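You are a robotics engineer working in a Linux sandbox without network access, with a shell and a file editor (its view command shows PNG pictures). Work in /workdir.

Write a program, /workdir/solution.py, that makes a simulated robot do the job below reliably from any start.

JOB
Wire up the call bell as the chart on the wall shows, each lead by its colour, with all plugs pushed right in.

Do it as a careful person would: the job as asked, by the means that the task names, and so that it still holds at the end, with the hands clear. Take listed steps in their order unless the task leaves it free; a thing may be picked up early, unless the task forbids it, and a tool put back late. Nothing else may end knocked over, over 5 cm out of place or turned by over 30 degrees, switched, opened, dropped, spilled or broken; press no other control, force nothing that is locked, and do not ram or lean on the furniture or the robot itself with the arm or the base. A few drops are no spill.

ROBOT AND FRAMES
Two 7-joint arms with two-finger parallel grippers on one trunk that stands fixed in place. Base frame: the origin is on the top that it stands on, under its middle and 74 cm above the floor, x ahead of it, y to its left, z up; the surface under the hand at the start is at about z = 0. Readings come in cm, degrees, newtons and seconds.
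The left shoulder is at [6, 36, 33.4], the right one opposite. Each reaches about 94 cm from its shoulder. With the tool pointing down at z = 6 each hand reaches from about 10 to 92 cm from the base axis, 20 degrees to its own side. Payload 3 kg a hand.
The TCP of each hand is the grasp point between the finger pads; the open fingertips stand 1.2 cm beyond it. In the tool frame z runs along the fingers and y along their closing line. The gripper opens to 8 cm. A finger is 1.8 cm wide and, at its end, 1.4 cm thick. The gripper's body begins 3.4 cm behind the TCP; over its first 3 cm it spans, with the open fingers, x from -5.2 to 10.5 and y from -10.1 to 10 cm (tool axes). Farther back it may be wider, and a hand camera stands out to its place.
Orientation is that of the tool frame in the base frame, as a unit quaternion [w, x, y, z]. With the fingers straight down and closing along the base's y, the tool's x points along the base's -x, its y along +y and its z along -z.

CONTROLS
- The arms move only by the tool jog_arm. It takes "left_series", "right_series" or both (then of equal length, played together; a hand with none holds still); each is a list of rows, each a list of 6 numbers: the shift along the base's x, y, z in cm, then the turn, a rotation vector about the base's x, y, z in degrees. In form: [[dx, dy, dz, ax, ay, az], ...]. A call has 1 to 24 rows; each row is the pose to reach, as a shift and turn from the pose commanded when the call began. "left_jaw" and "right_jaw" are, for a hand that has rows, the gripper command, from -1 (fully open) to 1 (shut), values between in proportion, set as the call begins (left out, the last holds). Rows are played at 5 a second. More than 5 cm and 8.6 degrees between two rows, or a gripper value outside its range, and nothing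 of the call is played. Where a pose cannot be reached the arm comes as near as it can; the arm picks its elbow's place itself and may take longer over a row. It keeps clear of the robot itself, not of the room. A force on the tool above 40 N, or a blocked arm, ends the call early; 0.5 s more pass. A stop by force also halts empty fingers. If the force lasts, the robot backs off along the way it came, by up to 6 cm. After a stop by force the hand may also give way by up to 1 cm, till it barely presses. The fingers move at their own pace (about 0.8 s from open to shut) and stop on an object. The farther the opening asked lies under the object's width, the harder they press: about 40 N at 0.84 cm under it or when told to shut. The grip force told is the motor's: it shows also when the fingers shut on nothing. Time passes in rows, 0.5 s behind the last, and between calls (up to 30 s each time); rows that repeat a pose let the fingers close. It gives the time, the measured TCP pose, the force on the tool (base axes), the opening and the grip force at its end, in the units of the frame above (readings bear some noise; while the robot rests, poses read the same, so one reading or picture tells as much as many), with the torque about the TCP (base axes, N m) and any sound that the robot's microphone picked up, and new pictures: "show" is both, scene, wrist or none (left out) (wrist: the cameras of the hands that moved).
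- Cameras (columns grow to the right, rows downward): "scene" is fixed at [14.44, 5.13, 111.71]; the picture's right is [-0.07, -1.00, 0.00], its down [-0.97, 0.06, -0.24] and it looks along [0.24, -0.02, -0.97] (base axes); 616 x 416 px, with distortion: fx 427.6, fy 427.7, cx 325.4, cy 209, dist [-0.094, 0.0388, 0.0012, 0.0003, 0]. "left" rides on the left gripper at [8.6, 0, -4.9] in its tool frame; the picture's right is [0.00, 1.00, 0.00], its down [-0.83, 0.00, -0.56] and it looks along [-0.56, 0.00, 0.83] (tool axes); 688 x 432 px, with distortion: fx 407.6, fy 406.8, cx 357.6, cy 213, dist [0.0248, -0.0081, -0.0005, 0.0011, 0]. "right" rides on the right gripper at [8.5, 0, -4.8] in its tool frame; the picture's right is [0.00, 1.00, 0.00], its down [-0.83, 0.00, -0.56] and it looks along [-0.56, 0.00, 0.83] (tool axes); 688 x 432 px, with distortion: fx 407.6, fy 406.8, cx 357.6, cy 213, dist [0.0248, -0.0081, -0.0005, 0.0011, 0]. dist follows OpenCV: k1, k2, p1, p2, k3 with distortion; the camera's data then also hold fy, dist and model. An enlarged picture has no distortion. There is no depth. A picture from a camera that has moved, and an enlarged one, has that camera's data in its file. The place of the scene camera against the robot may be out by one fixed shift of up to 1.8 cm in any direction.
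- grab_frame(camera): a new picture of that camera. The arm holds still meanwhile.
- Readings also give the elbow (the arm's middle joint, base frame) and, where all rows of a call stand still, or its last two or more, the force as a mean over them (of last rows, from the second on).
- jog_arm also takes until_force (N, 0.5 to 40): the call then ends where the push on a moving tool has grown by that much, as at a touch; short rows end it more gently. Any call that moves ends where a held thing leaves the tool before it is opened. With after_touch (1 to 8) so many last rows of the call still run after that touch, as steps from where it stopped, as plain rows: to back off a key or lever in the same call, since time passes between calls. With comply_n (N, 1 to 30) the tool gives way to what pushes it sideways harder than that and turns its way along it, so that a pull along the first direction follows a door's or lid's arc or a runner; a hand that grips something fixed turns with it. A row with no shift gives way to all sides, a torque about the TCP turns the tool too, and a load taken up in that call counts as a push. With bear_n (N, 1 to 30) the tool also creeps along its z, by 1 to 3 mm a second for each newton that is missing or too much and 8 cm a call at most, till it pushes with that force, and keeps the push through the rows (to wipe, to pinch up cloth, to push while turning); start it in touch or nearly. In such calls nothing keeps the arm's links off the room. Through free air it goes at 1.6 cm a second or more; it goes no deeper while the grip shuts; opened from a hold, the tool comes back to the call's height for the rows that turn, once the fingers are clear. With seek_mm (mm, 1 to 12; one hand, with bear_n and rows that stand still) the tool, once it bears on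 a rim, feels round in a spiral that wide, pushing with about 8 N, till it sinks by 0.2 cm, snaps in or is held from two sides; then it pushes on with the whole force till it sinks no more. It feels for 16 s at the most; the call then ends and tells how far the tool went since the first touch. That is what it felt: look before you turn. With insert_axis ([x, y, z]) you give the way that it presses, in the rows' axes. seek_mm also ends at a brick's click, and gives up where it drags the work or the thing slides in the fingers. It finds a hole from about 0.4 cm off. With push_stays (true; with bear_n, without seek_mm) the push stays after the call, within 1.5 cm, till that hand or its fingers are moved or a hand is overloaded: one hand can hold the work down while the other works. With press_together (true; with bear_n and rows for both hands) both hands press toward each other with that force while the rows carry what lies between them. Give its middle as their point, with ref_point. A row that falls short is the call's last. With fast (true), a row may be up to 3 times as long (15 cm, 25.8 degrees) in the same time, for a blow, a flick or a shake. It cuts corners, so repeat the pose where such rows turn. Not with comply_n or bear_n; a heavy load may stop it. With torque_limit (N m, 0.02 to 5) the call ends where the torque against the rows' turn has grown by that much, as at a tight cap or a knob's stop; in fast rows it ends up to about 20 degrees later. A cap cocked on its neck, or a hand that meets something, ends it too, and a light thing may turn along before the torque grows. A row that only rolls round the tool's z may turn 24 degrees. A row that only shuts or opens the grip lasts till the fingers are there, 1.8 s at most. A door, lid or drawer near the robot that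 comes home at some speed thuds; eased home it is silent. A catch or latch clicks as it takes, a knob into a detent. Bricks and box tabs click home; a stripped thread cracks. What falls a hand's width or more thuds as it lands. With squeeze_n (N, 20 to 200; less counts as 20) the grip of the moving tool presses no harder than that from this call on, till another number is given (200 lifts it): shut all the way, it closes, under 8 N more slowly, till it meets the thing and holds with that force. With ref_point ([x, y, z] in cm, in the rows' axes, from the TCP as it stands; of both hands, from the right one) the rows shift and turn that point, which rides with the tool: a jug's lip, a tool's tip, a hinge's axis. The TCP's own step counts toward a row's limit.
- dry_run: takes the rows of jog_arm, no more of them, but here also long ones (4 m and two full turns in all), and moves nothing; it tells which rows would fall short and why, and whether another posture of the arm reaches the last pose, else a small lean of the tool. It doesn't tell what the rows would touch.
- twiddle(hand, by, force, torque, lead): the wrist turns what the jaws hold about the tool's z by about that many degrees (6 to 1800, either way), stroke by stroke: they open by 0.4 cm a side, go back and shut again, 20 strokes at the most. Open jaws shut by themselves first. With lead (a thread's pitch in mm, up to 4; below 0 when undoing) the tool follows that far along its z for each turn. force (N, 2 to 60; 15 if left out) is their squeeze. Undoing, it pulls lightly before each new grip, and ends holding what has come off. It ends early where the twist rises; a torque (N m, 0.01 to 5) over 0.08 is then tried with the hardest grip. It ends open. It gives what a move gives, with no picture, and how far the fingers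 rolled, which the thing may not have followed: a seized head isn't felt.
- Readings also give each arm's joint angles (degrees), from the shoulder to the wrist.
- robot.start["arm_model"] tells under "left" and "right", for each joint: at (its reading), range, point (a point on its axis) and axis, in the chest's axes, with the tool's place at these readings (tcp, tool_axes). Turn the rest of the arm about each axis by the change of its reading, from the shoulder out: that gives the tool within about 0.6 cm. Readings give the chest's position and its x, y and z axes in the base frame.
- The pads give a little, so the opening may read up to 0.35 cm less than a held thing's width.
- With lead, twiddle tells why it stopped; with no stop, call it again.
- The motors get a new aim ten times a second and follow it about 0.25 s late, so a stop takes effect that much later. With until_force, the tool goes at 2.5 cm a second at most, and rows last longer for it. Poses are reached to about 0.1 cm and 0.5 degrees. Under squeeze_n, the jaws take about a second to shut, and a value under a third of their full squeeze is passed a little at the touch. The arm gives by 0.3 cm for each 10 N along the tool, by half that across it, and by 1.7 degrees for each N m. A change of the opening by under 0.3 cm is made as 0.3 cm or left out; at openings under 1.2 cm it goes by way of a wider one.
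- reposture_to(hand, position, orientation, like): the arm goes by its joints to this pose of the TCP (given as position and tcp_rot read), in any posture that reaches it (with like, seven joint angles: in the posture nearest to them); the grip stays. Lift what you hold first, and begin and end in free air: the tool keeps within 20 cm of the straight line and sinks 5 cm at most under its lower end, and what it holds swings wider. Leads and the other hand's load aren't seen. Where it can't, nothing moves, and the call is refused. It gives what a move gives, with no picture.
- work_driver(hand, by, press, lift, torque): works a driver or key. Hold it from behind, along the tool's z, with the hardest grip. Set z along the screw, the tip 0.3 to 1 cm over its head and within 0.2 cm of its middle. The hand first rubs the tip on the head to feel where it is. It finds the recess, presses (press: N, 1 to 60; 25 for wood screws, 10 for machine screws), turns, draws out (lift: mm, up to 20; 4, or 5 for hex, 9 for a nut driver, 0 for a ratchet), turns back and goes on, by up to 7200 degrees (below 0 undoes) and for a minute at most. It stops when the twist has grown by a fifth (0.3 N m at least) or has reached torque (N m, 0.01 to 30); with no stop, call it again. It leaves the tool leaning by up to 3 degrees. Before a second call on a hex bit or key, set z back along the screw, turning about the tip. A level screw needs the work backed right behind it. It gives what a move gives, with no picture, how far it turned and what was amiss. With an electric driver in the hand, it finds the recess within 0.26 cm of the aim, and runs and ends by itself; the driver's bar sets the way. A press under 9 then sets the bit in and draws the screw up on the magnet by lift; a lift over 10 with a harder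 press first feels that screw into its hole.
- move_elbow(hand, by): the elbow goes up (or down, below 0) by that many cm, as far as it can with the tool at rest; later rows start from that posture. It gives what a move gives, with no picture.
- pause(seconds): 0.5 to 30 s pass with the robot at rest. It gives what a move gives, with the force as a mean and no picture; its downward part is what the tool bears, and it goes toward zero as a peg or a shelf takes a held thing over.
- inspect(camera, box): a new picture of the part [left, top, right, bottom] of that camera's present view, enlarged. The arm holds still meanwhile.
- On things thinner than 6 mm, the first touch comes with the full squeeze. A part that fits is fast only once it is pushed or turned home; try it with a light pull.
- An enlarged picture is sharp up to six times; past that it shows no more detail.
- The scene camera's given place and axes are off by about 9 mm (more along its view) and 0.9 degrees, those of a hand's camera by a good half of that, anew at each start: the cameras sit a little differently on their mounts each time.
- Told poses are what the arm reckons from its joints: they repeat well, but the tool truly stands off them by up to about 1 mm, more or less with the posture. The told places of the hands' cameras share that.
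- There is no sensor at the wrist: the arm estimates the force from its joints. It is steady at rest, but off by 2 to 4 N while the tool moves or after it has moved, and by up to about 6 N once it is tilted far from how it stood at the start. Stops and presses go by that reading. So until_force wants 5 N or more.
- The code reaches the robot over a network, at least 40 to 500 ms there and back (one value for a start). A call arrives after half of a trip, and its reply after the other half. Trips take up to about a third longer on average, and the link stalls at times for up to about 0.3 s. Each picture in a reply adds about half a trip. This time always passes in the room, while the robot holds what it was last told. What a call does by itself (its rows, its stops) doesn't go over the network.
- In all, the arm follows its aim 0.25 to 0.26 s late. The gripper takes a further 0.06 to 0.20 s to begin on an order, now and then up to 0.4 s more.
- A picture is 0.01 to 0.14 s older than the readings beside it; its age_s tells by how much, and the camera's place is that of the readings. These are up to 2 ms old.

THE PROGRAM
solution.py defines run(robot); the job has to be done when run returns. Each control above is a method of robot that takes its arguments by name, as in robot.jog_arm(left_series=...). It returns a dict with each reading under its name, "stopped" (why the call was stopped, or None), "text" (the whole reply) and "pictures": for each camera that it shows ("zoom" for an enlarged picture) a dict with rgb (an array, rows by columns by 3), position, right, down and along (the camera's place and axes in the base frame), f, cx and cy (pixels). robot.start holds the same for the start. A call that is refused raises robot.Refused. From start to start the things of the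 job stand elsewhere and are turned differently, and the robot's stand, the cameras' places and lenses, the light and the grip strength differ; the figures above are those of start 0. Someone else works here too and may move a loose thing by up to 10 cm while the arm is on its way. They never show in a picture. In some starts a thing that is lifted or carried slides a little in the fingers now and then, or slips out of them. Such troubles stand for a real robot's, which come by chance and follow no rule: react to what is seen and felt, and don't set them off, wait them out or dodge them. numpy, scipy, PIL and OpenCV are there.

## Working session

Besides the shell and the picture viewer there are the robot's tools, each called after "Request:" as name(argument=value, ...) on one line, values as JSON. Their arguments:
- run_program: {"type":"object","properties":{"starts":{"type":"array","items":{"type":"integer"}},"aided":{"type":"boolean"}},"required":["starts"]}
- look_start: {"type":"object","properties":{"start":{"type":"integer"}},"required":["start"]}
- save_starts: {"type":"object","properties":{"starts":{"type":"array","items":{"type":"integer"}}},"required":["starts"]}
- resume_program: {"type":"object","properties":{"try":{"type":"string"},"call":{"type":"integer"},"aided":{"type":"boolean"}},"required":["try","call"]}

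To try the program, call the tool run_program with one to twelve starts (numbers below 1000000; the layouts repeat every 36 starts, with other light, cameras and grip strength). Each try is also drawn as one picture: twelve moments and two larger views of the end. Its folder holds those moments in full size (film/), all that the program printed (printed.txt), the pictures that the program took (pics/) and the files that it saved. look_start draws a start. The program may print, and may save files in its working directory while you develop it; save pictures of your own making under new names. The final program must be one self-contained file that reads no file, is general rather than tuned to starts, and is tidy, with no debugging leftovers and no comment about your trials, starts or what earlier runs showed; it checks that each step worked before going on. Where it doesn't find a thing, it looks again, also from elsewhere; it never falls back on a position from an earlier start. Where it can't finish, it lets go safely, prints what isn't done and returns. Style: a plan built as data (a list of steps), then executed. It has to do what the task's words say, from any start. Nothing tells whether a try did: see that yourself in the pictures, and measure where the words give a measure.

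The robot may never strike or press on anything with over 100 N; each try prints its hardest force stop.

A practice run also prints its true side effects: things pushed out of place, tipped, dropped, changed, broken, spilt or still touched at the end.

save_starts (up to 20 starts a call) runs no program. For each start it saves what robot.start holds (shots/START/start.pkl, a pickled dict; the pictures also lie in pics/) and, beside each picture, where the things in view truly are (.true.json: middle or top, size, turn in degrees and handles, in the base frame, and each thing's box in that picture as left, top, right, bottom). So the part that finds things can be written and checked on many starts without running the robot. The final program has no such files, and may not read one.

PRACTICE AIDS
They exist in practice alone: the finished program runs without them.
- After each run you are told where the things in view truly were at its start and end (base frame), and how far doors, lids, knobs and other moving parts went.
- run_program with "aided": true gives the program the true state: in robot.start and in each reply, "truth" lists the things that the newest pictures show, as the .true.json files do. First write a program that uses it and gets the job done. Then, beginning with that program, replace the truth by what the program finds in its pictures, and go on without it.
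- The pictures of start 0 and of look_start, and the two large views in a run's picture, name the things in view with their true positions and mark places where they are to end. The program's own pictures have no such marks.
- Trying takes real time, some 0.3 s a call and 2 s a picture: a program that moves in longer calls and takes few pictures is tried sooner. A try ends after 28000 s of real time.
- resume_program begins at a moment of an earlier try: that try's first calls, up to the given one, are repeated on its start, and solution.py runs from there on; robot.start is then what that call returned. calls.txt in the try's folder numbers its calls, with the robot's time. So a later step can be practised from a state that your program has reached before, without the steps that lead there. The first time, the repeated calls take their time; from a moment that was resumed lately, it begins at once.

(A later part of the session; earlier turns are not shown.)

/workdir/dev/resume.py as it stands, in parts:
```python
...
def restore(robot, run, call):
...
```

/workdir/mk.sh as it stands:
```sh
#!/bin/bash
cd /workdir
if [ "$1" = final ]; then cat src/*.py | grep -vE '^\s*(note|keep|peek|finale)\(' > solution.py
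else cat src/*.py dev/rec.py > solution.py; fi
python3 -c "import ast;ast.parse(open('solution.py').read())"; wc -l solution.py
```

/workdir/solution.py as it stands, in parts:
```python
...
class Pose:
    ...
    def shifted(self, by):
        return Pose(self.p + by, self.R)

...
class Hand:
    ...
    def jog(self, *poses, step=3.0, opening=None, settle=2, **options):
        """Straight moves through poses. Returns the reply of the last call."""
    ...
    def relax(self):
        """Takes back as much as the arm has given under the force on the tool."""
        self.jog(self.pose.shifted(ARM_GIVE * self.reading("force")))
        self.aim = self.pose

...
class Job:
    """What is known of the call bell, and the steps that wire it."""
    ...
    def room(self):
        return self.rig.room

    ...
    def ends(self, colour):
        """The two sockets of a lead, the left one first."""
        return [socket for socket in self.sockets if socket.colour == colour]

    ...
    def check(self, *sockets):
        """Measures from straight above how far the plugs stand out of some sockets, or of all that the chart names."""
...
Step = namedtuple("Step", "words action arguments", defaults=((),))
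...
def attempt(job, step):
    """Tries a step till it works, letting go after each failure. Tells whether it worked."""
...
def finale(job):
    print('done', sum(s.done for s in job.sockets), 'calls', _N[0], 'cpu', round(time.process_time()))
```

```bash
cd /workdir && cat src/60_plugs.py src/65_clutter.py; cat dev/rec.py dev/resume.py
```

```text
# ---------------------------------------------------------------- plugs

def ramp(value, zero, one):
    return np.clip((value - zero) / (one - zero), 0, 1)


def colour_shares(rgb, wood):
    """For each lead colour, how much each pixel is of it (0 to 1). wood is how the board looks in that light."""
    balanced = rgb * (WOOD / wood) + 1.0
    r, g, b = np.moveaxis(balanced / balanced.sum(-1, keepdims=True), -1, 0)
    shares = {"red": ramp(r - g, 0.24, 0.44),
              "green": ramp(g - np.maximum(r, b), -0.04, 0.18),
              "blue": ramp(b - np.maximum(r, g), -0.06, 0.14),
              "yellow": ramp(g - b, 0.18, 0.29) * ramp(r - g, -0.02, 0.04)}
    light = balanced[..., 0] / WOOD[0]
    dark = np.maximum(ramp(light, 0.58, 0.36), ramp(light, 0.8, 0.5) * ramp(r - b, 0.24, 0.14))
    shares["black"] = dark * ramp(np.max(list(shares.values()), axis=0), 0.5, 0.1)
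    return shares


class Plug:
    """A plug by its shoulder (where the pin leaves the body) and the way its pin points."""

    def __init__(self, colour, shoulder, axis):
        self.colour, self.shoulder, self.axis = colour, np.array(shoulder, float), unit(axis)
        self.side = unit(np.cross(UP, self.axis))
        self.top = np.cross(self.axis, self.side)
        self.frame = np.array([self.axis, self.side, self.top]).T
        self.middle = self.at(-BODY_LENGTH / 2)
        self.pin = PIN_LENGTH[colour]

    def at(self, along):
        return self.shoulder + np.multiply.outer(along, self.axis)

    def local(self, points):
        return (points - self.shoulder) @ self.frame

    def varied(self, change):
        """Shifted along, across and up (cm), then swung sideways and upward (degrees) about its middle."""
        axis = unit(self.frame @ np.r_[1.0, np.tan(np.radians(change[3:]))])
        return Plug(self.colour, self.middle + self.frame @ change[:3] + axis * BODY_LENGTH / 2, axis)

    def headed(self, yaw, shift=0.0):
        """Lying level with that heading, its middle shifted."""
        axis = turn("z", yaw)[:, 0]
        return Plug(self.colour, self.middle + shift + axis * BODY_LENGTH / 2, axis)

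    def carries(self, pose, to):
        """Where a pose that rides with this plug is when the plug lies like the plug to."""
        turned = to.frame @ self.frame.T
        return Pose(to.shoulder + turned @ (pose.p - self.shoulder), turned @ pose.R)

    def hoop(self, along, radius):
        angles = np.linspace(0, 2 * np.pi, 20, endpoint=False)
        return self.at(along) + radius * (np.outer(np.cos(angles), self.side) + np.outer(np.sin(angles), self.top))


def outside(points, corners):
    """How far each of points lies outside the convex outline of corners, in the plane."""
    rim = corners[cv2.convexHull(corners.astype(np.float32), returnPoints=False)[:, 0]]
    normals = unit((np.roll(rim, -1, 0) - rim)[:, ::-1] * [1, -1])
    return (points @ normals.T - (rim * normals).sum(1)).max(1)


class BoardMap:
    """A picture laid flat on a level plane before the boxes: where each colour is seen."""

    SCALE = 10

    def __init__(self, view, room, height=BOARD_TOP + BODY_RADIUS):
        self.view, self.room, self.corner = view, room, room.world([0, 48, height])
        rgb, self.points, self.seen = view.flatten(self.corner, -room.left, -room.inward, (96, 46), self.SCALE)
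        self.seen &= view.project(self.points)[..., 1] < view.project(view.told[0] + FINGERTIPS @ view.told[1])[1]
        for level in (BOARD_TOP, BOXES_TOP):
            self.seen &= room.local(self.drop(self.points, room.origin[2] + level))[..., 0] < -0.3
        warm = rgb[self.seen & (rgb[..., 0] > 1.9 * rgb[..., 2])]
        wood = np.median(warm, axis=0) if len(warm) > 500 else WOOD
        light = cv2.medianBlur(np.where(self.seen, rgb[..., 0], wood[0]).astype(np.uint8), 5 * self.SCALE + 1) / wood[0]
        shares = colour_shares(rgb, wood * np.clip(light, 0.5, 1.3)[..., None])
        self.shares = {colour: (share * self.seen).astype(np.float32) for colour, share in shares.items()}

    def drop(self, points, level=None):
        """Where the camera sees points on the plane, or on another level."""
        eye, level = self.view.eye, self.corner[2] if level is None else level
        return eye + (points - eye) * ((level - eye[2]) / (points[..., 2:] - eye[2]))

    def sample(self, layer, points, order=1):
        offset = (self.corner - self.drop(points)) * self.SCALE
        return map_coordinates(layer, [offset @ self.room.inward, offset @ self.room.left], order=order)

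    def labels(self):
        """0 where nothing is seen, 1 for bare ground, and from 2 on the colours in their order."""
        grown = [cv2.dilate(self.shares[colour], np.ones((3, 3))) for colour in COLOURS]
        return (np.argmax([np.full(self.seen.shape, 0.5)] + grown, axis=0) + 1) * self.seen

    def beyond(self, spots, plug, start, end, radius):
        """How far spots on the plane lie outside the outline of the plug's round part from start to end."""
        return outside(spots, self.drop(np.vstack([plug.hoop(start, radius), plug.hoop(end, radius)]))[:, :2])

    def plugs(self, colour):
        """The loose plugs of a colour that the picture shows."""
        bodies = (cv2.GaussianBlur(self.shares[colour], (0, 0), 0.45 * self.SCALE) > 0.55).astype(np.uint8)
        _, _, stats, middles = cv2.connectedComponentsWithStats(bodies)
        found = []
        for area, (column, row) in zip(stats[1:, cv2.CC_STAT_AREA] / self.SCALE ** 2, middles[1:].astype(int)):
            if 0.25 < area < 16:
                plug, fit = fit_plug(self.guess(colour, self.points[row, column]), [self])
                if fit > 0.6 and all(np.linalg.norm(plug.middle - other.middle) > 1 for other in found):
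                    found.append(self.pointed(plug))
        return found

    def guess(self, colour, middle):
        """The best of all headings for a body near middle."""
        along, across = np.meshgrid(np.linspace(-1.4, 1.4, 8), [-1.2, -0.45, 0, 0.45, 1.2])
        weights = np.where(np.abs(across) < 1, 1.0, -1.0)
        axes = np.array([turn("z", yaw)[:, 0] for yaw in range(0, 180, 6)])
        points = middle + along[..., None, None] * axes + across[..., None, None] * np.cross(UP, axes)
        axis = axes[np.argmax((self.sample(self.shares[colour], points) * weights[..., None]).sum((0, 1)))]
        return self.pointed(Plug(colour, middle + axis * BODY_LENGTH / 2, axis))

    def pointed(self, plug):
        """The plug, turned end for end if its cable is found at the wrong end."""
        def cable(axis):
            ways = np.array([turn("z", bend) @ axis for bend in range(-30, 31, 5)])
            points = plug.middle - 2.0 * axis - np.linspace(1.0, 2.4, 8)[:, None, None] * ways
            return self.sample(self.shares[plug.colour], points).mean(0).max()

        if cable(plug.axis) + 0.15 * plug.axis @ self.room.inward >= cable(-plug.axis):
            return plug
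        return Plug(plug.colour, plug.at(-BODY_LENGTH), -plug.axis)


class Outline:
    """The spots around a plug's body in one map, to hold a guess of its pose against."""

    def __init__(self, board, plug):
        self.board = board
        near = board.seen & (np.abs(board.points[..., :2] - plug.middle[:2]).max(-1) < 5)
        spots, shares = board.points[near][:, :2], {colour: share[near] for colour, share in board.shares.items()}
        foreign = np.max([share for colour, share in shares.items() if colour not in (plug.colour, "black")], axis=0)
        body = board.beyond(spots, plug, 0, -BODY_LENGTH, BODY_RADIUS)
        use = (body < 0.6) & (foreign < 0.3) & (board.beyond(spots, plug, -BODY_LENGTH, -BODY_LENGTH - 2.5, 0.45) > 0)
        if plug.colour == "black":
            use &= (board.beyond(spots, plug, 0, plug.pin + 0.3, 0.45) > 0) | (body < -0.3)
        self.spots, self.share = spots[use], shares[plug.colour][use]
        self.shown = (body[use] < 0).sum() > 1.5 * board.SCALE ** 2

    def cover(self, plug, swell=0.0):
        return 0.5 - 0.5 * np.tanh((self.board.beyond(self.spots, plug, 0, -BODY_LENGTH, BODY_RADIUS) - swell) / 0.08)

    def overlap(self, plug):
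        cover = self.cover(plug)
        return np.minimum(cover, self.share).sum() / (np.maximum(cover, self.share).sum() + 1e-6)


def fit_plug(plug, boards):
    """The pose of a lying plug that fits its outline in the maps best, and how well it fits (0 to 1)."""
    level = boards[0].corner[2]
    for _ in range(2):
        outlines = [outline for outline in (Outline(board, plug) for board in boards) if outline.shown]
        if not outlines:
            return plug, 0.0

        def misses(change):
            guess = plug.varied(change[:5])
            lying = np.array([guess.middle[2] - level, 4 * guess.axis[2]])
            return np.concatenate([outline.cover(guess, swell) - outline.share for outline, swell in zip(outlines, change[5:])]
                                  + [lying * (30 if len(outlines) == 1 else 6), 7 * change[5:]])

        scales = [1, 1, 1, 30, 30] + [1] * len(outlines)
        plug = plug.varied(least_squares(misses, np.zeros(len(scales)), x_scale=scales, ftol=1e-3, max_nfev=20).x[:5])
    fit = np.mean([outline.overlap(plug) for outline in outlines])
    if -0.35 < plug.middle[2] - level < 0.2 and abs(plug.axis[2]) < 0.03:
        plug = Plug(plug.colour, np.r_[plug.shoulder[:2], level], plug.axis * [1, 1, 0])
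    return plug, fit


# ---------------------------------------------------------------- where to take hold

Grip = namedtuple("Grip", "pose opening least crowding awkward lever skew", defaults=(PLUG_OPENING, 1.0, 0.0, 0.0, 0, 0))


def push_pose(plug, roll=0.0, hold=BODY_HOLD):
    """How the hand holds a plug to push it home: leaning back, so that it stays clear of the boxes."""
    frame = plug.frame @ turn("x", roll)
    return Pose(plug.shoulder + frame @ hold, frame @ attitude(0, PUSH_TILT))


def pinch_pose(point, yaw, tilt, lowest):
    """The fingertips around point, their lowest edge at the height lowest."""
    R = attitude(yaw, tilt)
    return Pose(np.r_[point[:2] - 0.8 * R[:2, 2], lowest + 0.9 * abs(R[2, 0]) + 1.2 * abs(R[2, 2])], R)


def backed(pose):
    """The hand drawn back along its fingers till they are clear of what they held."""
    return pose.shifted(-4.5 * pose.R[:, 2])


def raised(pose, height):
    return pose.shifted((height - pose.p[2]) * UP)


def hand_is_clear(pose, room, solid):
    """Whether the gripper's body keeps off the boxes, the board and the points solid."""
    corners = np.array([corner for low, high in HAND_BOXES for corner in product(*zip(low, high))])
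    x, _, z = room.local(corners @ pose.R.T + pose.p).T
    local = (solid - pose.p) @ pose.R
    inside = ((local[:, None] > HAND_BOXES[:, 0] - [0.3, 0.3, 9]) & (local[:, None] < HAND_BOXES[:, 1] + 0.3)).all(-1)
    return not inside.any() and (z > BOARD_TOP + 0.7).all() and ((x < -0.3) | (z > BOXES_TOP + 0.3)).all()


def crowding(points, pose, opening=PLUG_OPENING, margin=0.1):
    """How much of points lies where the open fingers pass, or between them, as they come down to pose."""
    x, y, z = ((points - pose.p) @ pose.R).T
    reach = opening / 2 + 1.4 + 0.25 * np.minimum(1.2 - z, 4.6)
    depth = np.min([0.9 - np.abs(x), reach - np.abs(y), 1.2 - z], axis=0) + margin
    return np.clip(depth, 0, 0.5).sum()


def natural_heading(plug, anchor):
    """About how the stiff cable turns a loose plug while the lead's other end is in the socket at anchor."""
    back, aside = anchor[0] - plug.middle[0], plug.middle[1] - anchor[1]
    return np.sign(aside) * min(4.4 * back - 14, 75)


def tethered(plug, anchor):
    """About how a loose plug comes to lie once the lead's other end is in the socket at anchor."""
    offset = (plug.middle - anchor) * [1, 1, 0]
    dragged = plug.headed(0, offset * (min(1.0, TETHER / np.linalg.norm(offset)) - 1))
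    return dragged.headed(natural_heading(dragged, anchor))


def sprawl(plugs):
    """About where a lead lies on the board: straight behind each of its loose plugs, and across where the two halves meet."""
    halves = [plug.at(np.arange(-CABLE_LENGTH / 2, plug.pin, 0.25)) for plug in plugs]
    bends = [np.linspace(one[0], other[0], 30) for one, other in combinations(halves, 2)]
    return np.vstack([np.zeros((0, 3))] + halves + bends)


def arch(first, second, room):
    """About where the cable hangs between two sockets."""
    share = np.linspace(0, 1, 160)[:, None]
    depth = 0.41 * np.sqrt(max(CABLE_LENGTH ** 2 - np.sum((second - first) ** 2), 0))
    return first + share * (second - first) - (4 + 4 * depth * share * (1 - share)) * room.inward - 2.5 * UP


class Scene:
    """The points of all that lies and hangs around middle, with their colours, carved out of several maps."""

    def __init__(self, boards, middle, plugs, solid):
        self.boards, self.plugs, self.solid, self.room = boards, plugs, solid, boards[0].room
        span = np.arange(-15, 15, 0.25)
        points = np.stack(np.meshgrid(span, span, np.arange(0.3, 6.6, 0.25)), -1).reshape(-1, 3)
        points += np.r_[middle[:2], self.room.origin[2]]
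        points = points[points[:, 2] > self.room.ground(points)]
        labels = np.array([board.sample(board.labels(), points, order=0) for board in boards])
        filled = (labels != 1).all(0)
        votes = np.array([(labels[:, filled] == number + 2).sum(0) for number in range(len(COLOURS))])
        sure = votes.max(0) >= 2
        self.points, self.colours = points[filled][sure], np.array(COLOURS)[votes.argmax(0)[sure]]

    def shadowed(self, line, radius):
        """In how many of the maps each point falls on the image of a round thing along the points line."""
        return sum(cdist(board.drop(self.points), board.drop(line)).min(1) < 1.2 * radius + 0.25 for board in self.boards)


class Spot:
    """A loose plug that is to go into socket: its cable, the clutter around it, and how it can be held and moved.

    anchor is the socket that the lead's other end is in, or goes into first; None if this end goes first.
    partner is the plug at the other end while that is loose, too.
    """

    def __init__(self, scene, plug, socket, anchor, partner):
        self.scene, self.room, self.plug, self.socket = scene, scene.room, plug, socket
        self.anchor, self.partner, self.tied = anchor, partner, partner is None
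        points, mine = scene.points, scene.colours == plug.colour
        self.cable = self.trace(points[mine])
        along, across, up = plug.local(points).T
        own = (np.abs(across) < 1.25) & (up < 1.8) & (along > -BODY_LENGTH - 2) & (along < plug.pin + 0.6)
        links = np.vstack([plug.at(-BODY_LENGTH), self.cable])
        line = np.linspace(links[:-1], links[1:], 4).reshape(-1, 3)
        own |= scene.shadowed(plug.at(np.linspace(-BODY_LENGTH, 0, 10)), BODY_RADIUS) + scene.shadowed(line, 0.2) >= 2
        own &= mine | (scene.colours == "black")
        own |= mine & (cdist(points * [1, 1, 0.55], line * [1, 1, 0.55]).min(1) < 0.9)
        pins = [other.hoop(along, 0.35) for other in scene.plugs for along in np.arange(0, other.pin, 0.3)
                if np.linalg.norm(other.middle - plug.middle) > 1]
        known = [scene.solid] + pins
        self.clutter = np.vstack([points[~own]] + known)
        self.foreign = np.vstack([points[~own & ~mine]] + known)

    def trace(self, points):
        """The first stretch of the plug's cable, a point for each cm."""
        links, way, gaps = [self.plug.at(-BODY_LENGTH - 1)], -self.plug.axis, 0
        while len(links) < 13 and gaps < 3:
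            ahead = links[-1] + way
            near = points[np.linalg.norm((points - ahead) * [1, 1, 0.6], axis=1) < 0.65]
            gaps = 0 if len(near) > 4 else gaps + 1
            way = unit(0.25 * way + unit(near.mean(0) - links[-1])) if gaps == 0 else way
            links.append(links[-1] + way)
        return np.array(links[:len(links) - gaps])

    def when_taken(self, plug):
        """How the plug, lying like that now, will lie when its turn comes."""
        return plug if self.anchor is None or self.tied else tethered(plug, self.anchor.place)

    def trouble(self, plug, margin):
        """How crowded the plug, lying like that now, will be when its turn comes."""
        later = self.when_taken(plug)
        if later is plug:
            return crowding(self.clutter, push_pose(plug), margin=margin)
        return max(crowding(self.foreign, push_pose(lying), margin=margin + 0.3) for lying in (plug, later))

    def hindrance(self, pose, opening=PLUG_OPENING, margin=0.1):
        """How crowded a grip is; beside the board, its edge may be in the way as well."""
        tips = pose.p + np.array(list(product((-0.9, 0.9), (-opening / 2 - 1.4, opening / 2 + 1.4), [1.2]))) @ pose.R.T
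        astride = self.room.ground(tips, 0.4).max() > max(self.room.ground(tips.mean(0)), tips[:, 2].min() + 0.1)
        return crowding(self.clutter, pose, opening, margin) + 4 * TIGHT * astride

    def push_grip(self):
        poses = [push_pose(self.plug).shifted(aside * self.plug.side) for aside in (0, -0.2, 0.2)]
        grips = [Grip(pose, crowding=self.hindrance(pose), awkward=0.2 * (i > 0)) for i, pose in enumerate(poses)]
        return min(grips, key=lambda grip: grip.crowding + grip.awkward)

    def moving_grips(self):
        """Grips on the body, the pin and the cable; lever is how much limp cable lies between them and the plug."""
        def grips(point, way, lowest, opening, least, awkward, lever=0, skew=0):
            for tilt, flip in product((0, 12, 24, -12), (0, 180)):
                yaw = heading(way) + flip + skew
                pose = pinch_pose(point, yaw, tilt, lowest)
                if hand_is_clear(pose, self.room, self.scene.solid):
                    yield Grip(pose, opening, least, self.hindrance(pose, opening, 0.1 if least > 0.5 else 0.2),
                               awkward + abs(tilt) / 20 + 1 - np.cos(np.radians(yaw)), lever, skew)

        plug, cable = self.plug, self.cable
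        for along, lift in product((-1.5, -0.8, -2.2), (0.15, 0.42)):
            yield from grips(plug.at(along), plug.axis, plug.at(along)[2] - BODY_RADIUS + lift, PLUG_OPENING, 1.0,
                             abs(along + 1.5) + lift)
        for along in np.arange(1.5, plug.pin, 0.7):
            yield from grips(plug.at(along), plug.axis, plug.at(along)[2] - 0.55, CABLE_OPENING, THIN, 1.0 + 0.6 * along)
        for i, (skew, opening) in product(range(1, len(cable) - 1), CABLE_GRIPS):
            ground = self.room.ground(cable[i])
            if cable[i, 2] < ground + 1.3:
                yield from grips(cable[i], cable[i - 1] - cable[i + 1], ground + 0.05, opening, THIN,
                                 2 + 0.3 * abs(i - 2) + abs(skew) / 14, i, skew)

    def way_out(self):
        """The shift that draws the pin from under whatever lies across it."""
        along, across, up = self.plug.local(self.clutter).T
        over = along[(np.abs(across) < 0.5) & (up > 0.3) & (along > -1.5) & (along < self.plug.pin + 0.3)]
        back = self.plug.pin + 1.0 - np.percentile(over, 10) if len(over) > 5 else 0.0
        return -back * unit(self.plug.axis * [1, 1, 0])

    def relaxed(self, place):
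        """How the plug comes to lie at place once it is let go, if the other end of its cable is fast."""
        flank = np.sign(self.plug.middle[1] - self.anchor.place[1])
        bent = heading(self.plug.axis) - natural_heading(self.plug, self.anchor.place)
        return place.headed(natural_heading(place, self.anchor.place) + bent * (not -65 < flank * bent < 0))

    def strain(self, place):
        """A cost for what the cable makes of place: the plug is to stay on its side of the other end, and near enough."""
        other = self.anchor.place if self.tied else self.partner.middle
        flank, offset = np.sign(self.plug.middle[1] - other[1]), place.middle - other
        cost = 2 * max(0.0, np.linalg.norm(offset) - TETHER - 3) + 3 * max(0.0, 4.5 - flank * offset[1])
        if self.anchor is not None:
            cost += 0.5 * max(0.0, 7 - flank * (place.middle[1] - self.anchor.place[1]))
        return cost

    def open_places(self):
        """Other places for the plug, each with a cost, the best first."""
        places, now = [], heading(self.plug.axis)
        drop = self.room.origin[2] + BOARD_TOP + BODY_RADIUS - self.plug.middle[2]
        for ahead, aside in product(np.arange(-13.5, 19, 1.5), np.arange(-10.5, 11, 1.5)):
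            place = self.plug.headed(0.4 * now + 2 * aside, self.room.R @ [ahead, aside, drop])
            place = self.relaxed(place) if self.tied else place
            x = self.room.local(place.middle)[0]
            if -23 < x < -6.5 and self.room.inset(place.middle) > 3 and np.hypot(ahead, aside) > 2.5:
                along, across, _ = place.local(self.clutter).T
                under = ((np.abs(across) < 1.2) & (along > -5) & (along < place.pin + 0.5)).sum()
                cost = 0.4 * np.hypot(ahead, aside) + self.strain(place) + 0.3 * max(0.0, -16 - x)
                places.append((cost + self.trouble(place, 0.4) + 0.05 * self.trouble(place, 1.3) + 0.02 * under, place))
        return sorted(places, key=lambda entry: entry[0])

    def efforts(self, grips, place):
        """Each grip with a cost for moving the plug to place by it, the best first."""
        ahead, aside, _ = self.plug.local(place.middle) - self.plug.local(self.plug.middle)
        limp = 0.1 * abs(aside) + 0.4 * max(0.0, ahead)
        return sorted(((2 * grip.crowding + grip.awkward + grip.lever * limp, grip) for grip in grips), key=lambda entry: entry[0])

    def move_route(self, grip, place):
        """The poses that take the plug to place: in a hop, or along the board if it is held by its cable or lies under one."""
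        end = self.plug.carries(Pose(grip.pose.p, turn("z", -grip.skew) @ grip.pose.R), place)
        height = end.p[2] + (0.4 if grip.lever or self.way_out().any() else 2.0)
        return [raised(grip.pose, max(height, grip.pose.p[2] + 0.4)), raised(end, height), end.shifted(0.1 * UP)]

    def snagging(self, route):
        """A cost for the cables that the shut fingers would take along on route."""
        poses = [route[0].shifted(shift) for shift in np.linspace(0, route[1].p - route[0].p, 8)]
        return min(8.0, 0.2 * max(crowding(self.foreign, pose, 1.0) for pose in poses))


# ---- development recorder
import pickle, os, sys, time, traceback
PATIENCE = 1700.0
_N = [0]
_LOG = open('log.txt', 'a', buffering=1)
def note(*a): print(*a, file=_LOG)
_call = Rig.call
def _logged(self, name, **k):
    r = _call(self, name, **k)
    _N[0] += 1
    h = k.get('hand') or k.get('camera') or ('left' if 'left_series' in k else 'right')
    if h not in ('left', 'right'): h = 'left'
    if name not in ('grab_frame', 'inspect'):
        ex = {a: b for a, b in k.items() if not a.endswith('series') and a not in ('hand', 'position', 'orientation', 'like')}
        note(f"#{_N[0]} t={r.get('time')} {name} {h} {len(k.get(h + '_series', []))} {ex} -> p={r.get(h + '_position')} F={r.get(h + '_force')} o={r.get(h + '_opening')} g={r.get(h + '_grip_force')} q={np.round(r.get(h + '_joint angles', [0])).astype(int).tolist()}",
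              ('DEV %.0f' % np.abs(np.array(k['like']) - r[h + '_joint angles']).max()) if 'like' in k else '', (r.get('stopped') or '')[:110])
        extra = [l for l in r['text'].split('\n') if not l.startswith(('time', 'left_', 'right_', 'chest', 'head', 'stops so far')) and 'joints allow' not in l]
        extra = [l for l in extra if not l.startswith(('stopped in', 'hardest press'))]
        if extra: note('     ', extra)
    for c, p in (r.get('pictures') or {}).items():
        f = sys._getframe(1); tags = []
        while f and len(tags) < 5:
            tags.append(f.f_code.co_name); f = f.f_back
        tag = [t for t in tags if t not in ('look', 'glance', '<listcomp>', '<genexpr>')][0]
        q = dict(p); q['png'] = cv2.imencode('.png', p['rgb'])[1]; del q['rgb']
        q['state'] = {a: b for a, b in r.items() if a != 'pictures'}; q['side'] = h
        q['mount'] = self.hands[h].mount.copy(); q['room'] = (self.room.origin, self.room.yaw)
        pickle.dump(q, open(f'v{_N[0]:04d}_{h[0]}_{tag}.pkl', 'wb'))
        note(f"#{_N[0]} picture {h} {tag}")
        if tag in ('peek', 'take'):
            hp = self.hands[h].pose
            T = [t for t in r.get('truth', []) if 'plug' in t['name']]
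            if T:
                t = min(T, key=lambda t: np.linalg.norm(t['centre'] - hp.p - (4 * hp.R[:, 2] if tag == 'take' else 0)))
                M = hp.R @ attitude(0, PUSH_TILT).T
                note('   truth', t['name'], t['centre'], t['yaw'] + 90, t['tilt'], 'INHAND' if tag == 'peek' else '', np.round((t['centre'] - hp.p) @ M + BODY_HOLD + [4 - t['size'][2] / 2, 0, 0], 2) if tag == 'peek' else '')
    return r
Rig.call = _logged
def keep(job, spots):
    P = lambda p: (p.colour, p.shoulder, p.axis)
    pickle.dump(dict(plug=P(spots[0].plug), clutter=spots[0].clutter.astype(np.float16), cable=spots[0].cable,
                     spots=[(P(s.plug), job.sockets.index(s.socket)) for s in spots], found=[P(p) for p in spots[0].scene.plugs],
                     sockets=[vars(s) for s in job.sockets], loose=[P(p) for p in job.loose], room=(job.room.origin, job.room.yaw),
                     mounts=[h.mount for h in job.hands]), open(f's{_N[0]:04d}.pk', 'wb'))
def peek(hand):
    hand.look(hand.pose.p - 0.6 * UP, 6)
def finale(job):
    print('done', sum(s.done for s in job.sockets), 'calls', _N[0], 'cpu', round(time.process_time()))


# ---- resume harness
def restore(robot, run, call):
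    class Proxy:
        Refused = robot.Refused
        start = pickle.load(open(f'/workdir/shots/{int(run.split("start")[1]) % 36}/start.pkl', 'rb'))
        def __getattr__(self, name): return getattr(robot, name)
    job = Job(Proxy())
    job.rig.call('pause', seconds=0.5)
    s = pickle.load(open(f'/workdir/runs/{run}/s{call:04d}.pk', 'rb'))
    job.rig.room = Room(*s['room'], 0); job.loose = [Plug(*p) for p in s['loose']]
    for d in s['sockets']:
        k = Socket(d['place']); vars(k).update(d); k.firm = k.filled; job.sockets.append(k)
    for h, m in zip(job.hands, s['mounts']): h.mount = m; h.aim = h.pose
    return job
```

```bash
cd /workdir && ls runs/013_start28/s*.pk; sed -n '/^#11[0-9] /,/^#14[0-9] /p' runs/013_start28/log.txt | cut -c1-200 | head -60; cat tmp/ov.sh tmp/sl.sh tmp/lo.py
```

```text
runs/013_start28/s0055.pk
runs/013_start28/s0080.pk
runs/013_start28/s0104.pk
runs/013_start28/s0122.pk
runs/013_start28/s0151.pk
runs/013_start28/s0169.pk
runs/013_start28/s0198.pk
runs/013_start28/s0217.pk
runs/013_start28/s0236.pk
runs/013_start28/s0265.pk
runs/013_start28/s0284.pk
runs/013_start28/s0303.pk
runs/013_start28/s0329.pk
runs/013_start28/s0356.pk
runs/013_start28/s0378.pk
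runs/013_start28/s0401.pk
runs/013_start28/s0424.pk
runs/013_start28/s0443.pk
runs/013_start28/s0462.pk
runs/013_start28/s0491.pk
runs/013_start28/s0520.pk
runs/013_start28/s0539.pk
runs/013_start28/s0588.pk
runs/013_start28/s0607.pk
runs/013_start28/s0632.pk
runs/013_start28/s0651.pk
#110 t=234.5 jog_arm left 6 {'until_force': 10.0} -> p=[37.82, -15.31, 2.08] F=[1.2, -0.3, 4.4] o=0.26 g=45.1 q=[87, 42, -27, 120, -21, 11, 84]  
#111 t=235.9 jog_arm left 3 {'left_jaw': 0.4} -> p=[37.81, -15.38, 2.06] F=[0.8, -1.0, 5.2] o=2.34 g=0.0 q=[87, 42, -27, 120, -21, 11, 84]  
#112 t=238.7 jog_arm left 4 {'until_force': 10.0} -> p=[36.03, -15.12, 6.14] F=[0.7, -0.4, 2.1] o=2.35 g=0.0 q=[90, 35, -29, 124, -22, 14, 84]  
#113 t=245.8 jog_arm left 8 {'until_force': 10.0, 'left_jaw': 0.4} -> p=[36.13, -15.02, 20.89] F=[-0.3, -0.3, 0.1] o=2.35 g=0.0 q=[93, 15, -32, 126, -25, 32, 80]  
#114 t=247.8 reposture_to left 0 {} -> p=[36.23, -17.3, 19.24] F=[0.8, 2.3, 1.0] o=2.35 g=0.1 q=[86, 25, -29, 108, 23, 56, 44] DEV 3 
#115 t=249.6 jog_arm left 3 {'left_jaw': -1.0} -> p=[36.22, -17.31, 19.25] F=[0.8, 2.3, 1.0] o=8.0 g=0.0 q=[86, 25, -29, 108, 23, 56, 44]  
#116 picture left study
#117 t=256.6 reposture_to left 0 {} -> p=[43.05, -23.49, 18.53] F=[-1.5, 1.8, 0.7] o=8.0 g=0.1 q=[44, 37, 18, 89, -13, 56, -185] DEV 2 
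#118 t=257.8 jog_arm left 3 {'left_jaw': -1.0} -> p=[43.05, -23.49, 18.53] F=[-1.5, 1.9, 0.8] o=8.0 g=0.1 q=[44, 37, 18, 89, -13, 56, -185]  
#119 picture left study
#120 t=261.7 reposture_to left 0 {} -> p=[43.05, -11.18, 18.49] F=[0.5, -0.1, 0.9] o=8.0 g=0.2 q=[85, 23, -35, 115, 18, 47, -70] DEV 4 
#121 t=262.9 jog_arm left 3 {'left_jaw': -1.0} -> p=[43.05, -11.18, 18.48] F=[0.5, -0.1, 0.9] o=8.0 g=0.0 q=[85, 23, -35, 115, 18, 47, -70]  
#122 picture left study
   plug blue [ 44.4 -19.4   1.1] -2 to -21 push 0.0 ('left', 0.0) out [-0.  0. -0.] cable 13 [(array([ 43.2, -15.6,   1.1]), 2, np.float64(0.0))]
#123 t=269.4 reposture_to left 0 {} -> p=[39.92, -19.33, 12.07] F=[0.5, -0.2, 3.0] o=8.0 g=0.1 q=[91, 35, -32, 114, -10, 25, 74] DEV 0 
#124 t=271.2 jog_arm left 3 {'left_jaw': 0.42500000000000004} -> p=[39.92, -19.34, 12.07] F=[0.6, -0.2, 3.0] o=2.31 g=0.2 q=[91, 35, -31, 114, -10, 25, 74]  
#125 t=274.6 jog_arm left 5 {'until_force': 8.0} -> p=[39.9, -19.27, 6.06] F=[0.4, 0.6, 2.7] o=2.31 g=0.1 q=[89, 42, -29, 112, -9, 19, 75]  
#126 picture left take
   truth blue plug [43.9, -19.5, 1.3] -2.0 90  
#127 t=278.1 jog_arm left 12 {'until_force': 8.0} -> p=[41.67, -19.35, 2.06] F=[-1.8, 0.5, 5.3] o=2.31 g=0.2 q=[85, 48, -27, 108, -8, 17, 74]  
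#128 t=279.5 jog_arm left 3 {'left_jaw': 1.0} -> p=[41.69, -19.32, 2.06] F=[-0.9, 0.7, 6.4] o=1.24 g=45.1 q=[85, 48, -27, 108, -8, 17, 74]  
#129 t=286.2 jog_arm left 10 {'until_force': 10.0} -> p=[44.17, -20.95, 5.69] F=[0.1, -1.3, 2.8] o=1.24 g=44.8 q=[83, 47, -27, 103, -7, 23, 72]  
#130 picture left peek
   truth blue plug [46.4, -21.0, 4.9] 0.0 90 INHAND [ 0.03 -0.05  0.08]
#131 t=288.6 jog_arm left 14 {'until_force': 8.0} -> p=[45.88, -20.97, 5.7] F=[0.2, -1.5, 1.8] o=1.24 g=45.1 q=[81, 48, -26, 101, -7, 24, 70]  stopped in row 8 (left hand): the force on the tool chang
#132 t=291.5 jog_arm left 22 {'until_force': 28} -> p=[46.78, -20.99, 5.79] F=[3.5, -0.3, 1.9] o=1.24 g=45.2 q=[80, 48, -26, 100, -6, 25, 70]  stopped in row 12 (left hand): the force on the tool chan
#133 t=292.7 jog_arm left 3 {} -> p=[46.78, -20.98, 5.77] F=[2.9, -0.6, 3.3] o=1.24 g=45.3 q=[80, 48, -26, 100, -7, 24, 70]  
#134 t=295.8 jog_arm left 20 {'until_force': 36} -> p=[47.52, -21.01, 5.65] F=[3.4, -1.4, 3.4] o=1.24 g=45.4 q=[79, 49, -25, 99, -6, 24, 69]  stopped in row 13 (left hand): the force on the tool chang
#135 t=297.0 jog_arm left 3 {} -> p=[47.52, -20.99, 5.65] F=[3.5, -2.2, 0.0] o=1.24 g=44.6 q=[79, 49, -25, 99, -6, 23, 69]  
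#136 t=304.7 jog_arm left 10 {'until_force': 16.0} -> p=[41.6, -19.25, 2.44] F=[1.4, -0.7, 3.5] o=1.24 g=44.7 q=[85, 48, -27, 109, -9, 17, 74]  
#137 t=306.1 jog_arm left 3 {'left_jaw': 0.4} -> p=[41.6, -19.25, 2.44] F=[1.4, -0.6, 3.7] o=2.44 g=0.1 q=[85, 48, -27, 109, -9, 17, 74]  
#138 t=308.9 jog_arm left 4 {'until_force': 10.0} -> p=[39.77, -19.26, 6.47] F=[0.7, -0.1, 1.4] o=2.44 g=0.1 q=[89, 42, -29, 113, -10, 20, 75]  
#139 t=315.9 jog_arm left 8 {'until_force': 10.0, 'left_jaw': 0.4} -> p=[39.79, -19.32, 20.98] F=[0.5, -0.6, 1.1] o=2.44 g=0.0 q=[93, 24, -33, 114, -14, 35, 72]  
#140 t=321.3 reposture_to left 0 {} -> p=[42.46, -20.94, 19.96] F=[0.1, 1.0, 2.9] o=2.44 g=0.0 q=[84, 30, -27, 104, 1, 42, -120] DEV 5 
#!/bin/bash
for r in "$@"; do echo "## $r"; awk '/^#[0-9]/{n=$1} /^=====|SETBACK|^   plug|moving|ORDER|HOOKED|leant|CHECK/{print n, $0}' $r/log.txt | sed 's/array//g; s/np.float64//g; s/  */ /g; s/out \[-\?0\. -\?0\. -\?0\.\] //' | cut -c1-170; done
#!/bin/bash
awk -v a=$2 -v b=$3 '/^#[0-9]/{n=substr($1,2)+0} n>=a&&n<=b' runs/$1/log.txt | sed "s/jog_arm //; s/reposture_to/REP/; s/(left hand)//; s/(right hand)//; s/'until_force'/uf/; s/stopped in row/STOP/; s/: the force on the tool changed.*//; s/; the commanded.*//; s/_jaw//; s/ t=[0-9.]*//; s/ g=[0-9.]*//; s/, /,/g; s/np.float64//g; s/array//g" | cut -c1-170
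exec(open('/workdir/tmp/rp.py').read())
job=None
for n in range(36):
    job=layout_job(n,job)
    L={c:sprawl([p for p in job.loose if p.colour==c]) for c in COLOURS}
    ov=[f"{a[:3]}/{b[:3]}" if L[a][:,0].mean()<L[b][:,0].mean() else f"{b[:3]}/{a[:3]}" for a,b in combinations(COLOURS,2) if len(L[a]) and len(L[b]) and cdist(L[a],L[b]).min()<0.8]
    print(n,len(job.loose),' '.join(c[:3] for c in job.lead_order()),ov)
```

```bash
cd /workdir && ./mk.sh && cat dev/resume.py >> solution.py && cat >> solution.py <<'EOF'

def run(robot):
    job = restore(robot, '013_start28', 122)
    real = Job.push_home
    count = [0]
    def lazy(self, hand, home):
        count[0] += 1
        if count[0] in (1,):
            goal = home.shifted(-1.2 * self.room.inward)
            hand.jog(goal, step=0.2, until_force=14, comply_n=3)
            hand.relax()
            return 0.0
        return real(self, hand, home)
    Job.push_home = lazy
    attempt(job, Step('wire blue', Job.wire, ('blue',)))
    job.check(*job.ends('blue'))
    finale(job)
EOF
echo ok
```

```text
1601 solution.py
ok
```

Request:
resume_program(try="013_start28", call=122, aided=true)

```text
start 28: the program crashed; ended at 494 s after 85 calls; force stops 1, the hardest at 40 N; side effects: none; picture: runs/016_start28/film.png
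truly, at the start (base frame, cm): black lead middle [19.6, 21.6, 0.7]; black plug middle [31.3, 24.7, 1.3], turned -91.0 degrees; black plug middle [31.1, 17.9, 1.3], turned -91.0 degrees; green lead middle [19.1, 12.9, 0.7]; green plug middle [32.1, 12.5, 1.3], turned -107.0 degrees; green plug middle [30.1, 6.0, 1.3], turned -107.0 degrees; red lead middle [31.8, 3.7, 0.9]; red plug middle [44.8, 2.7, 1.3], turned -109.0 degrees; red plug middle [42.6, -3.7, 1.3], turned -109.0 degrees; yellow lead middle [22.1, -14.0, 0.8]; yellow plug middle [33.9, -8.5, 1.3], turned -80.0 degrees; yellow plug middle [35.0, -15.1, 1.3], turned -80.0 degrees; blue lead middle [31.5, -15.6, 0.9]; blue plug middle [44.2, -12.7, 1.3], turned -92.0 degrees; blue plug middle [43.9, -19.5, 1.3], turned -92.0 degrees
truly, at the end (base frame, cm): black lead middle [19.6, 21.6, 0.7]; black plug middle [31.3, 24.7, 1.3], turned -91.0 degrees; black plug middle [31.1, 17.9, 1.3], turned -91.0 degrees; green lead middle [23.3, 7.3, 0.8]; green plug middle [32.6, 12.8, 1.3], turned -93.0 degrees; green plug middle [38.4, 4.4, 1.3], turned -94.0 degrees; red lead middle [39.7, 1.2, 2.6]; red plug middle [50.0, 14.0, 5.1], turned -90.0 degrees; red plug middle [50.0, -12.0, 5.1], turned -90.0 degrees; yellow lead middle [26.8, -12.7, 1.0]; yellow plug middle [35.1, -6.2, 1.3], turned -78.0 degrees; yellow plug middle [40.0, -7.5, 1.4], turned -58.0 degrees; blue lead middle [41.0, -6.0, 3.1]; blue plug middle [50.0, 9.5, 5.1], turned -90.0 degrees; blue plug middle [50.0, -21.0, 5.1], turned -90.0 degrees
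Traceback (most recent call last):
  File "solution.py", line 1633, in run
    job.check(*job.ends('blue'))
    ~~~~~~~~~^^^^^^^^^^^^^^^^^^^
  File "solution.py", line 1239, in check
    board = BoardMap(self.glance(self.hands_for(middle[1]), poses), self.room, middle[2])
                     ~~~~~~~~~~~^^^^^^^^^^^^^^^^^^^^^^^^^^^^^^^^^^
  File "solution.py", line 1151, in glance
    hand.other.park()
    ~~~~~~~~~~~~~~~^^
  File "solution.py", line 474, in park
    self.travel(self.rest)
    ~~~~~~~~~~~^^^^^^^^^^^
  File "solution.py", line 460, in travel
    raise Setback(f"the {self.side} arm was stopped ({reply['stopped']})")
<run_path>.Setback: the left arm was stopped (stopped (left hand): the arm was blocked; the commanded pose is now the measured one)
```

```bash
cd /workdir && ls runs | tail -3 && tmp/sl.sh 016_start28 0 200 | cut -c1-175
```

```text
014_start28
015_start28
016_start28
#1 pause right 0 {'seconds': 0.5} -> p=[28.01,-35.04,59.99] F=[2.3,0.9,1.2] o=2.37 q=[2,-52,0,121,0,111,2]  
===== wire blue
#2 REP left 0 {} -> p=[36.25,-17.36,19.22] F=[0.0,1.2,1.5] o=8.0 q=[87,26,-31,108,24,56,44] DEV 1 
#3 left 3 {'left': -1.0} -> p=[36.23,-17.35,19.26] F=[-0.3,1.5,1.1] o=8.0 q=[87,26,-31,108,24,56,44]  
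#4 picture left study
#5 REP left 0 {} -> p=[43.06,-23.51,18.56] F=[0.4,2.1,1.4] o=8.0 q=[45,37,16,89,-12,56,-185] DEV 1 
#6 left 3 {'left': -1.0} -> p=[43.05,-23.52,18.55] F=[0.4,2.1,1.4] o=8.0 q=[45,37,16,89,-12,56,-185]  
#7 picture left study
#8 REP left 0 {} -> p=[43.06,-11.22,18.54] F=[0.5,1.5,0.7] o=8.0 q=[85,23,-35,115,18,47,-70] DEV 4 
#9 left 3 {'left': -1.0} -> p=[43.06,-11.21,18.53] F=[0.4,1.5,0.9] o=8.0 q=[85,23,-35,115,18,47,-70]  
#10 picture left study
   plug blue [ 44.4 -19.4   1.1] -1 to -21 push 0.0 ('left',0.0) out [-0.  0. -0.] cable 13 [(([ 43.2,-15.6,  1.1]),24,(0.5))]
#11 REP left 0 {} -> p=[39.9,-19.36,12.06] F=[0.3,0.5,2.2] o=8.0 q=[91,35,-31,114,-11,25,74] DEV 1 
#12 left 3 {'left': 0.42500000000000004} -> p=[39.9,-19.37,12.07] F=[-0.1,0.0,2.5] o=2.31 q=[91,35,-31,114,-11,25,74]  
#13 left 5 {uf: 8.0} -> p=[39.9,-19.28,6.1] F=[-0.2,-0.2,3.5] o=2.31 q=[89,42,-29,112,-10,19,76]  
#14 picture left take
   truth blue plug [43.9,-19.5,1.3] -2.0 90  
#15 left 13 {uf: 8.0} -> p=[41.7,-19.3,2.07] F=[0.0,0.8,5.1] o=2.33 q=[85,48,-27,108,-9,17,74]  
#16 left 3 {'left': 1.0} -> p=[41.7,-19.29,2.07] F=[0.3,1.4,5.5] o=1.24 q=[85,48,-27,108,-9,17,74]  
#17 left 10 {uf: 10.0} -> p=[44.15,-20.96,5.71] F=[0.3,-0.7,2.2] o=1.24 q=[83,47,-26,103,-8,23,73]  
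#18 picture left peek
   truth blue plug [46.4,-21.0,5.0] 0.0 90 INHAND [ 0.05 -0.05  0.16]
#19 left 14 {uf: 8.0} -> p=[45.84,-21.01,5.7] F=[-1.0,-0.4,1.6] o=1.23 q=[81,48,-26,101,-7,24,71]  STOP 8 
#20 left 6 {uf: 14,'comply_n': 3} -> p=[45.95,-20.93,5.73] F=[-2.5,-2.5,1.1] o=1.24 q=[80,48,-25,101,-7,23,70]  
#21 left 3 {} -> p=[45.95,-20.94,5.73] F=[-2.9,-0.9,1.3] o=1.24 q=[80,48,-25,101,-7,23,71]  
#22 left 3 {'left': 0.4} -> p=[46.09,-20.87,5.82] F=[-0.8,0.1,2.2] o=2.44 q=[80,48,-26,101,-7,24,71]  
#23 left 4 {uf: 10.0} -> p=[44.3,-20.83,9.97] F=[1.4,0.1,-0.2] o=2.44 q=[84,41,-27,105,-9,26,72]  
#24 left 7 {uf: 10.0,'left': 0.4} -> p=[44.31,-20.76,21.05] F=[0.2,-0.5,1.6] o=2.44 q=[86,30,-30,105,-11,37,70]  
#25 REP left 0 {} -> p=[42.52,-20.89,20.05] F=[0.5,0.4,2.2] o=2.44 q=[84,30,-27,103,2,43,-120] DEV 4 
#26 left 3 {'left': -1.0} -> p=[42.51,-20.9,20.05] F=[0.6,0.4,2.2] o=8.0 q=[84,30,-27,103,2,43,-120]  
#27 picture left check
   CHECK blue -21 0.92 1.76 -0.12 0 True
#28 REP left 0 {} -> p=[42.35,-20.92,15.4] F=[0.9,-1.2,2.2] o=8.0 q=[89,35,-31,108,-8,31,71] DEV 1 
#29 left 3 {'left': 0.42500000000000004} -> p=[42.35,-20.93,15.38] F=[0.9,-1.2,2.3] o=2.29 q=[89,35,-31,108,-8,31,71]  
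#30 left 5 {uf: 8.0} -> p=[42.32,-20.94,9.46] F=[-0.2,0.5,2.7] o=2.29 q=[87,41,-29,107,-7,26,72]  
#31 left 12 {uf: 8.0} -> p=[44.15,-20.91,5.34] F=[0.4,-0.1,2.9] o=2.29 q=[83,47,-27,103,-6,23,72]  
#32 left 3 {'left': 1.0} -> p=[44.15,-20.93,5.36] F=[0.8,-0.8,3.3] o=0.53 q=[83,47,-27,103,-6,23,72]  
#33 left 15 {uf: 38.0,'comply_n': 3} -> p=[45.64,-20.94,5.52] F=[0.0,-8.7,-1.2] o=0.55 q=[83,48,-28,101,-6,23,73]  
#34 left 3 {} -> p=[45.64,-20.95,5.52] F=[-0.9,-4.1,0.3] o=0.55 q=[83,49,-28,101,-6,24,73]  
#35 left 12 {uf: 38.0,'comply_n': 3} -> p=[46.0,-20.94,5.53] F=[-2.2,-9.4,-2.9] o=0.55 q=[83,49,-28,101,-6,23,73]  
      ['heard: snap']
#36 left 3 {} -> p=[46.0,-20.94,5.52] F=[-2.9,-5.1,-1.8] o=0.55 q=[83,49,-28,101,-6,23,73]  
#37 left 3 {'left': 0.4} -> p=[46.0,-20.96,5.52] F=[0.0,1.5,2.9] o=2.35 q=[83,49,-28,101,-6,23,73]  
#38 left 4 {uf: 10.0} -> p=[44.33,-20.73,9.76] F=[2.0,-0.8,-0.3] o=2.35 q=[87,43,-31,105,-8,26,74]  
#39 left 7 {uf: 10.0,'left': 0.4} -> p=[44.58,-20.49,21.16] F=[1.6,-1.0,0.5] o=2.35 q=[90,30,-34,106,-11,37,72]  
#40 REP left 0 {} -> p=[42.5,-20.97,20.06] F=[0.5,1.7,1.7] o=2.35 q=[83,30,-27,103,1,43,-120] DEV 5 
#41 left 3 {'left': -1.0} -> p=[42.49,-20.92,20.02] F=[1.1,-0.4,1.7] o=8.0 q=[83,30,-26,103,1,43,-120]  
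#42 picture left check
   CHECK blue -21 0.93 -0.12 -0.12 0 True
#43 REP left 0 {} -> p=[35.65,-15.39,19.26] F=[1.0,2.4,0.5] o=8.0 q=[91,23,-35,112,24,55,42] DEV 2 
#44 left 3 {'left': -1.0} -> p=[35.64,-15.38,19.25] F=[1.2,2.3,0.4] o=8.0 q=[91,23,-35,113,24,55,42]  
#45 picture left study
#46 REP left 0 {} -> p=[42.45,-21.54,18.53] F=[-0.6,2.0,1.1] o=8.0 q=[44,33,16,95,-11,54,-186] DEV 1 
#47 left 3 {'left': -1.0} -> p=[42.45,-21.54,18.53] F=[-0.6,1.9,1.0] o=8.0 q=[44,33,16,95,-11,54,-186]  
#48 picture left study
#49 REP left 0 {} -> p=[42.52,-9.14,18.5] F=[1.0,1.6,0.4] o=8.0 q=[86,20,-36,120,17,45,-70] DEV 4 
#50 left 3 {'left': -1.0} -> p=[42.51,-9.14,18.49] F=[1.0,1.6,0.3] o=8.0 q=[86,20,-36,120,17,45,-70]  
#51 picture left study
   plug blue [ 45.9 -14.9   1.1] -14 to 10 push 9.1 ('right',-0.0) out [-0.  0.  0.] cable 13 []
   moving lever 1 skew 28 crowd 0.2 awk 4.9 snag 0.6 [ 45.9 -14.9   1.1] -> [ 42.8 -12.4   1.1] 25 trouble 0.0 cost 8.9
#52 REP left 0 {} -> p=[40.01,-14.12,12.22] F=[0.2,-0.2,2.1] o=8.0 q=[86,29,-28,118,3,34,76] DEV 1 
#53 left 3 {'left': 0.42500000000000004} -> p=[40.02,-14.14,12.2] F=[0.5,0.3,2.2] o=2.25 q=[86,29,-28,118,3,34,76]  
#54 left 5 {uf: 8.0} -> p=[40.04,-14.1,6.16] F=[0.6,1.2,2.8] o=2.25 q=[83,37,-25,116,6,28,75]  
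#55 left 12 {uf: 8.0} -> p=[40.93,-13.86,1.96] F=[-2.1,2.4,8.1] o=2.26 q=[80,42,-22,114,8,24,74]  
#56 left 3 {'left': 1.0} -> p=[40.93,-13.88,1.96] F=[-1.9,2.5,8.3] o=0.23 q=[80,42,-22,114,8,24,74]  
#57 left 6 {uf: 10.0} -> p=[38.24,-14.77,1.98] F=[1.3,2.2,4.9] o=0.21 q=[85,43,-25,113,10,28,87]  
#58 left 3 {'left': 0.4} -> p=[38.23,-14.78,1.98] F=[0.7,2.3,5.0] o=2.4 q=[85,43,-25,113,10,28,87]  
#59 left 4 {uf: 10.0} -> p=[37.51,-15.22,6.24] F=[0.6,1.3,0.8] o=2.42 q=[88,37,-27,115,8,32,88]  
#60 left 8 {uf: 10.0,'left': 0.4} -> p=[37.59,-15.16,20.95] F=[0.3,0.6,0.6] o=2.42 q=[94,21,-35,115,0,48,90]  
#61 REP left 0 {} -> p=[35.66,-15.48,19.25] F=[1.1,2.3,1.1] o=2.42 q=[90,23,-34,112,24,55,43] DEV 1 
#62 left 3 {'left': -1.0} -> p=[35.66,-15.48,19.25] F=[1.1,2.3,1.0] o=7.96 q=[90,23,-34,112,24,55,43]  
#63 picture left study
#64 REP left 0 {} -> p=[42.51,-21.55,18.56] F=[0.5,1.5,0.0] o=7.96 q=[43,33,18,95,-12,54,-186] DEV 2 
#65 left 3 {'left': -1.0} -> p=[42.51,-21.55,18.56] F=[0.4,1.4,0.0] o=7.96 q=[43,33,18,95,-12,54,-186]  
#66 picture left study
#67 REP left 0 {} -> p=[42.54,-9.24,18.54] F=[1.0,0.0,0.3] o=7.96 q=[85,20,-35,119,16,45,-70] DEV 4 
#68 left 3 {'left': -1.0} -> p=[42.54,-9.24,18.52] F=[1.1,0.0,0.3] o=7.96 q=[85,20,-35,119,16,45,-70]  
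#69 picture left study
   plug blue [ 43.2 -12.4   1.1] 16 to 10 push 0.0 ('left',-0.0) out [-2.1 -0.6 -0. ] cable 13 []
#70 REP left 0 {} -> p=[38.86,-13.65,12.06] F=[1.3,0.4,1.2] o=7.96 q=[91,29,-31,121,-18,30,95] DEV 0 
#71 left 3 {'left': 0.42500000000000004} -> p=[38.86,-13.65,12.06] F=[1.3,0.4,1.2] o=2.26 q=[91,29,-31,121,-18,30,94]  
#72 left 5 {uf: 8.0} -> p=[38.86,-13.65,6.07] F=[0.2,0.9,3.2] o=2.26 q=[89,37,-29,120,-16,24,96]  
#73 picture left take
   truth blue plug [42.8,-12.6,1.3] 16.0 90  
#74 left 12 {uf: 8.0} -> p=[40.59,-13.15,2.09] F=[-1.1,1.6,5.6] o=2.29 q=[85,43,-27,117,-15,20,95]  
#75 left 3 {'left': 1.0} -> p=[40.57,-13.06,2.05] F=[-0.2,0.4,5.4] o=1.27 q=[85,43,-27,117,-15,20,95]  
#76 left 18 {uf: 10.0} -> p=[44.14,9.7,5.78] F=[1.4,-0.4,3.4] o=1.27 q=[84,31,-50,150,-40,-12,83]  
#77 picture left peek
   truth blue plug [46.4,9.7,5.0] 0.0 90 INHAND [ 0.06 -0.    0.1 ]
#78 left 14 {uf: 8.0} -> p=[46.54,9.56,5.82] F=[2.0,-2.0,2.2] o=1.27 q=[77,30,-45,146,-41,-10,81]  STOP 10 
#79 left 12 {uf: 38.0,'comply_n': 3} -> p=[47.74,9.57,5.82] F=[0.0,-3.5,1.2] o=1.27 q=[73,30,-43,144,-42,-10,80]  
      ['heard: snap']
#80 left 3 {} -> p=[47.74,9.57,5.83] F=[0.2,-3.6,1.0] o=1.27 q=[73,30,-43,144,-42,-10,80]  
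#81 left 3 {'left': 0.4} -> p=[47.64,9.68,5.82] F=[-0.9,-0.2,2.2] o=2.37 q=[73,30,-43,145,-42,-10,80]  
#82 left 4 {uf: 10.0} -> p=[45.89,9.74,9.94] F=[1.6,0.3,0.5] o=2.37 q=[80,21,-50,149,-43,-4,78]  
#83 left 7 {uf: 10.0,'left': 0.4} -> p=[45.92,9.73,20.99] F=[0.8,-0.2,0.7] o=2.37 q=[85,-8,-54,149,-53,22,77]  
#84 REP left 0 {} -> p=[45.97,9.75,20.98] F=[0.7,0.4,3.3] o=2.37 q=[60,-6,-28,150,-46,19,72] DEV 3 
#85 REP left 0 {} -> p=[46.32,22.66,42.09] F=[1.5,0.2,1.0] o=2.37 q=[39,-31,-11,139,-29,66,28] DEV 45 stopped : the arm was blocked
      ['the left forearm leant on something,up to 74 N','stopped : the arm was blocked
```

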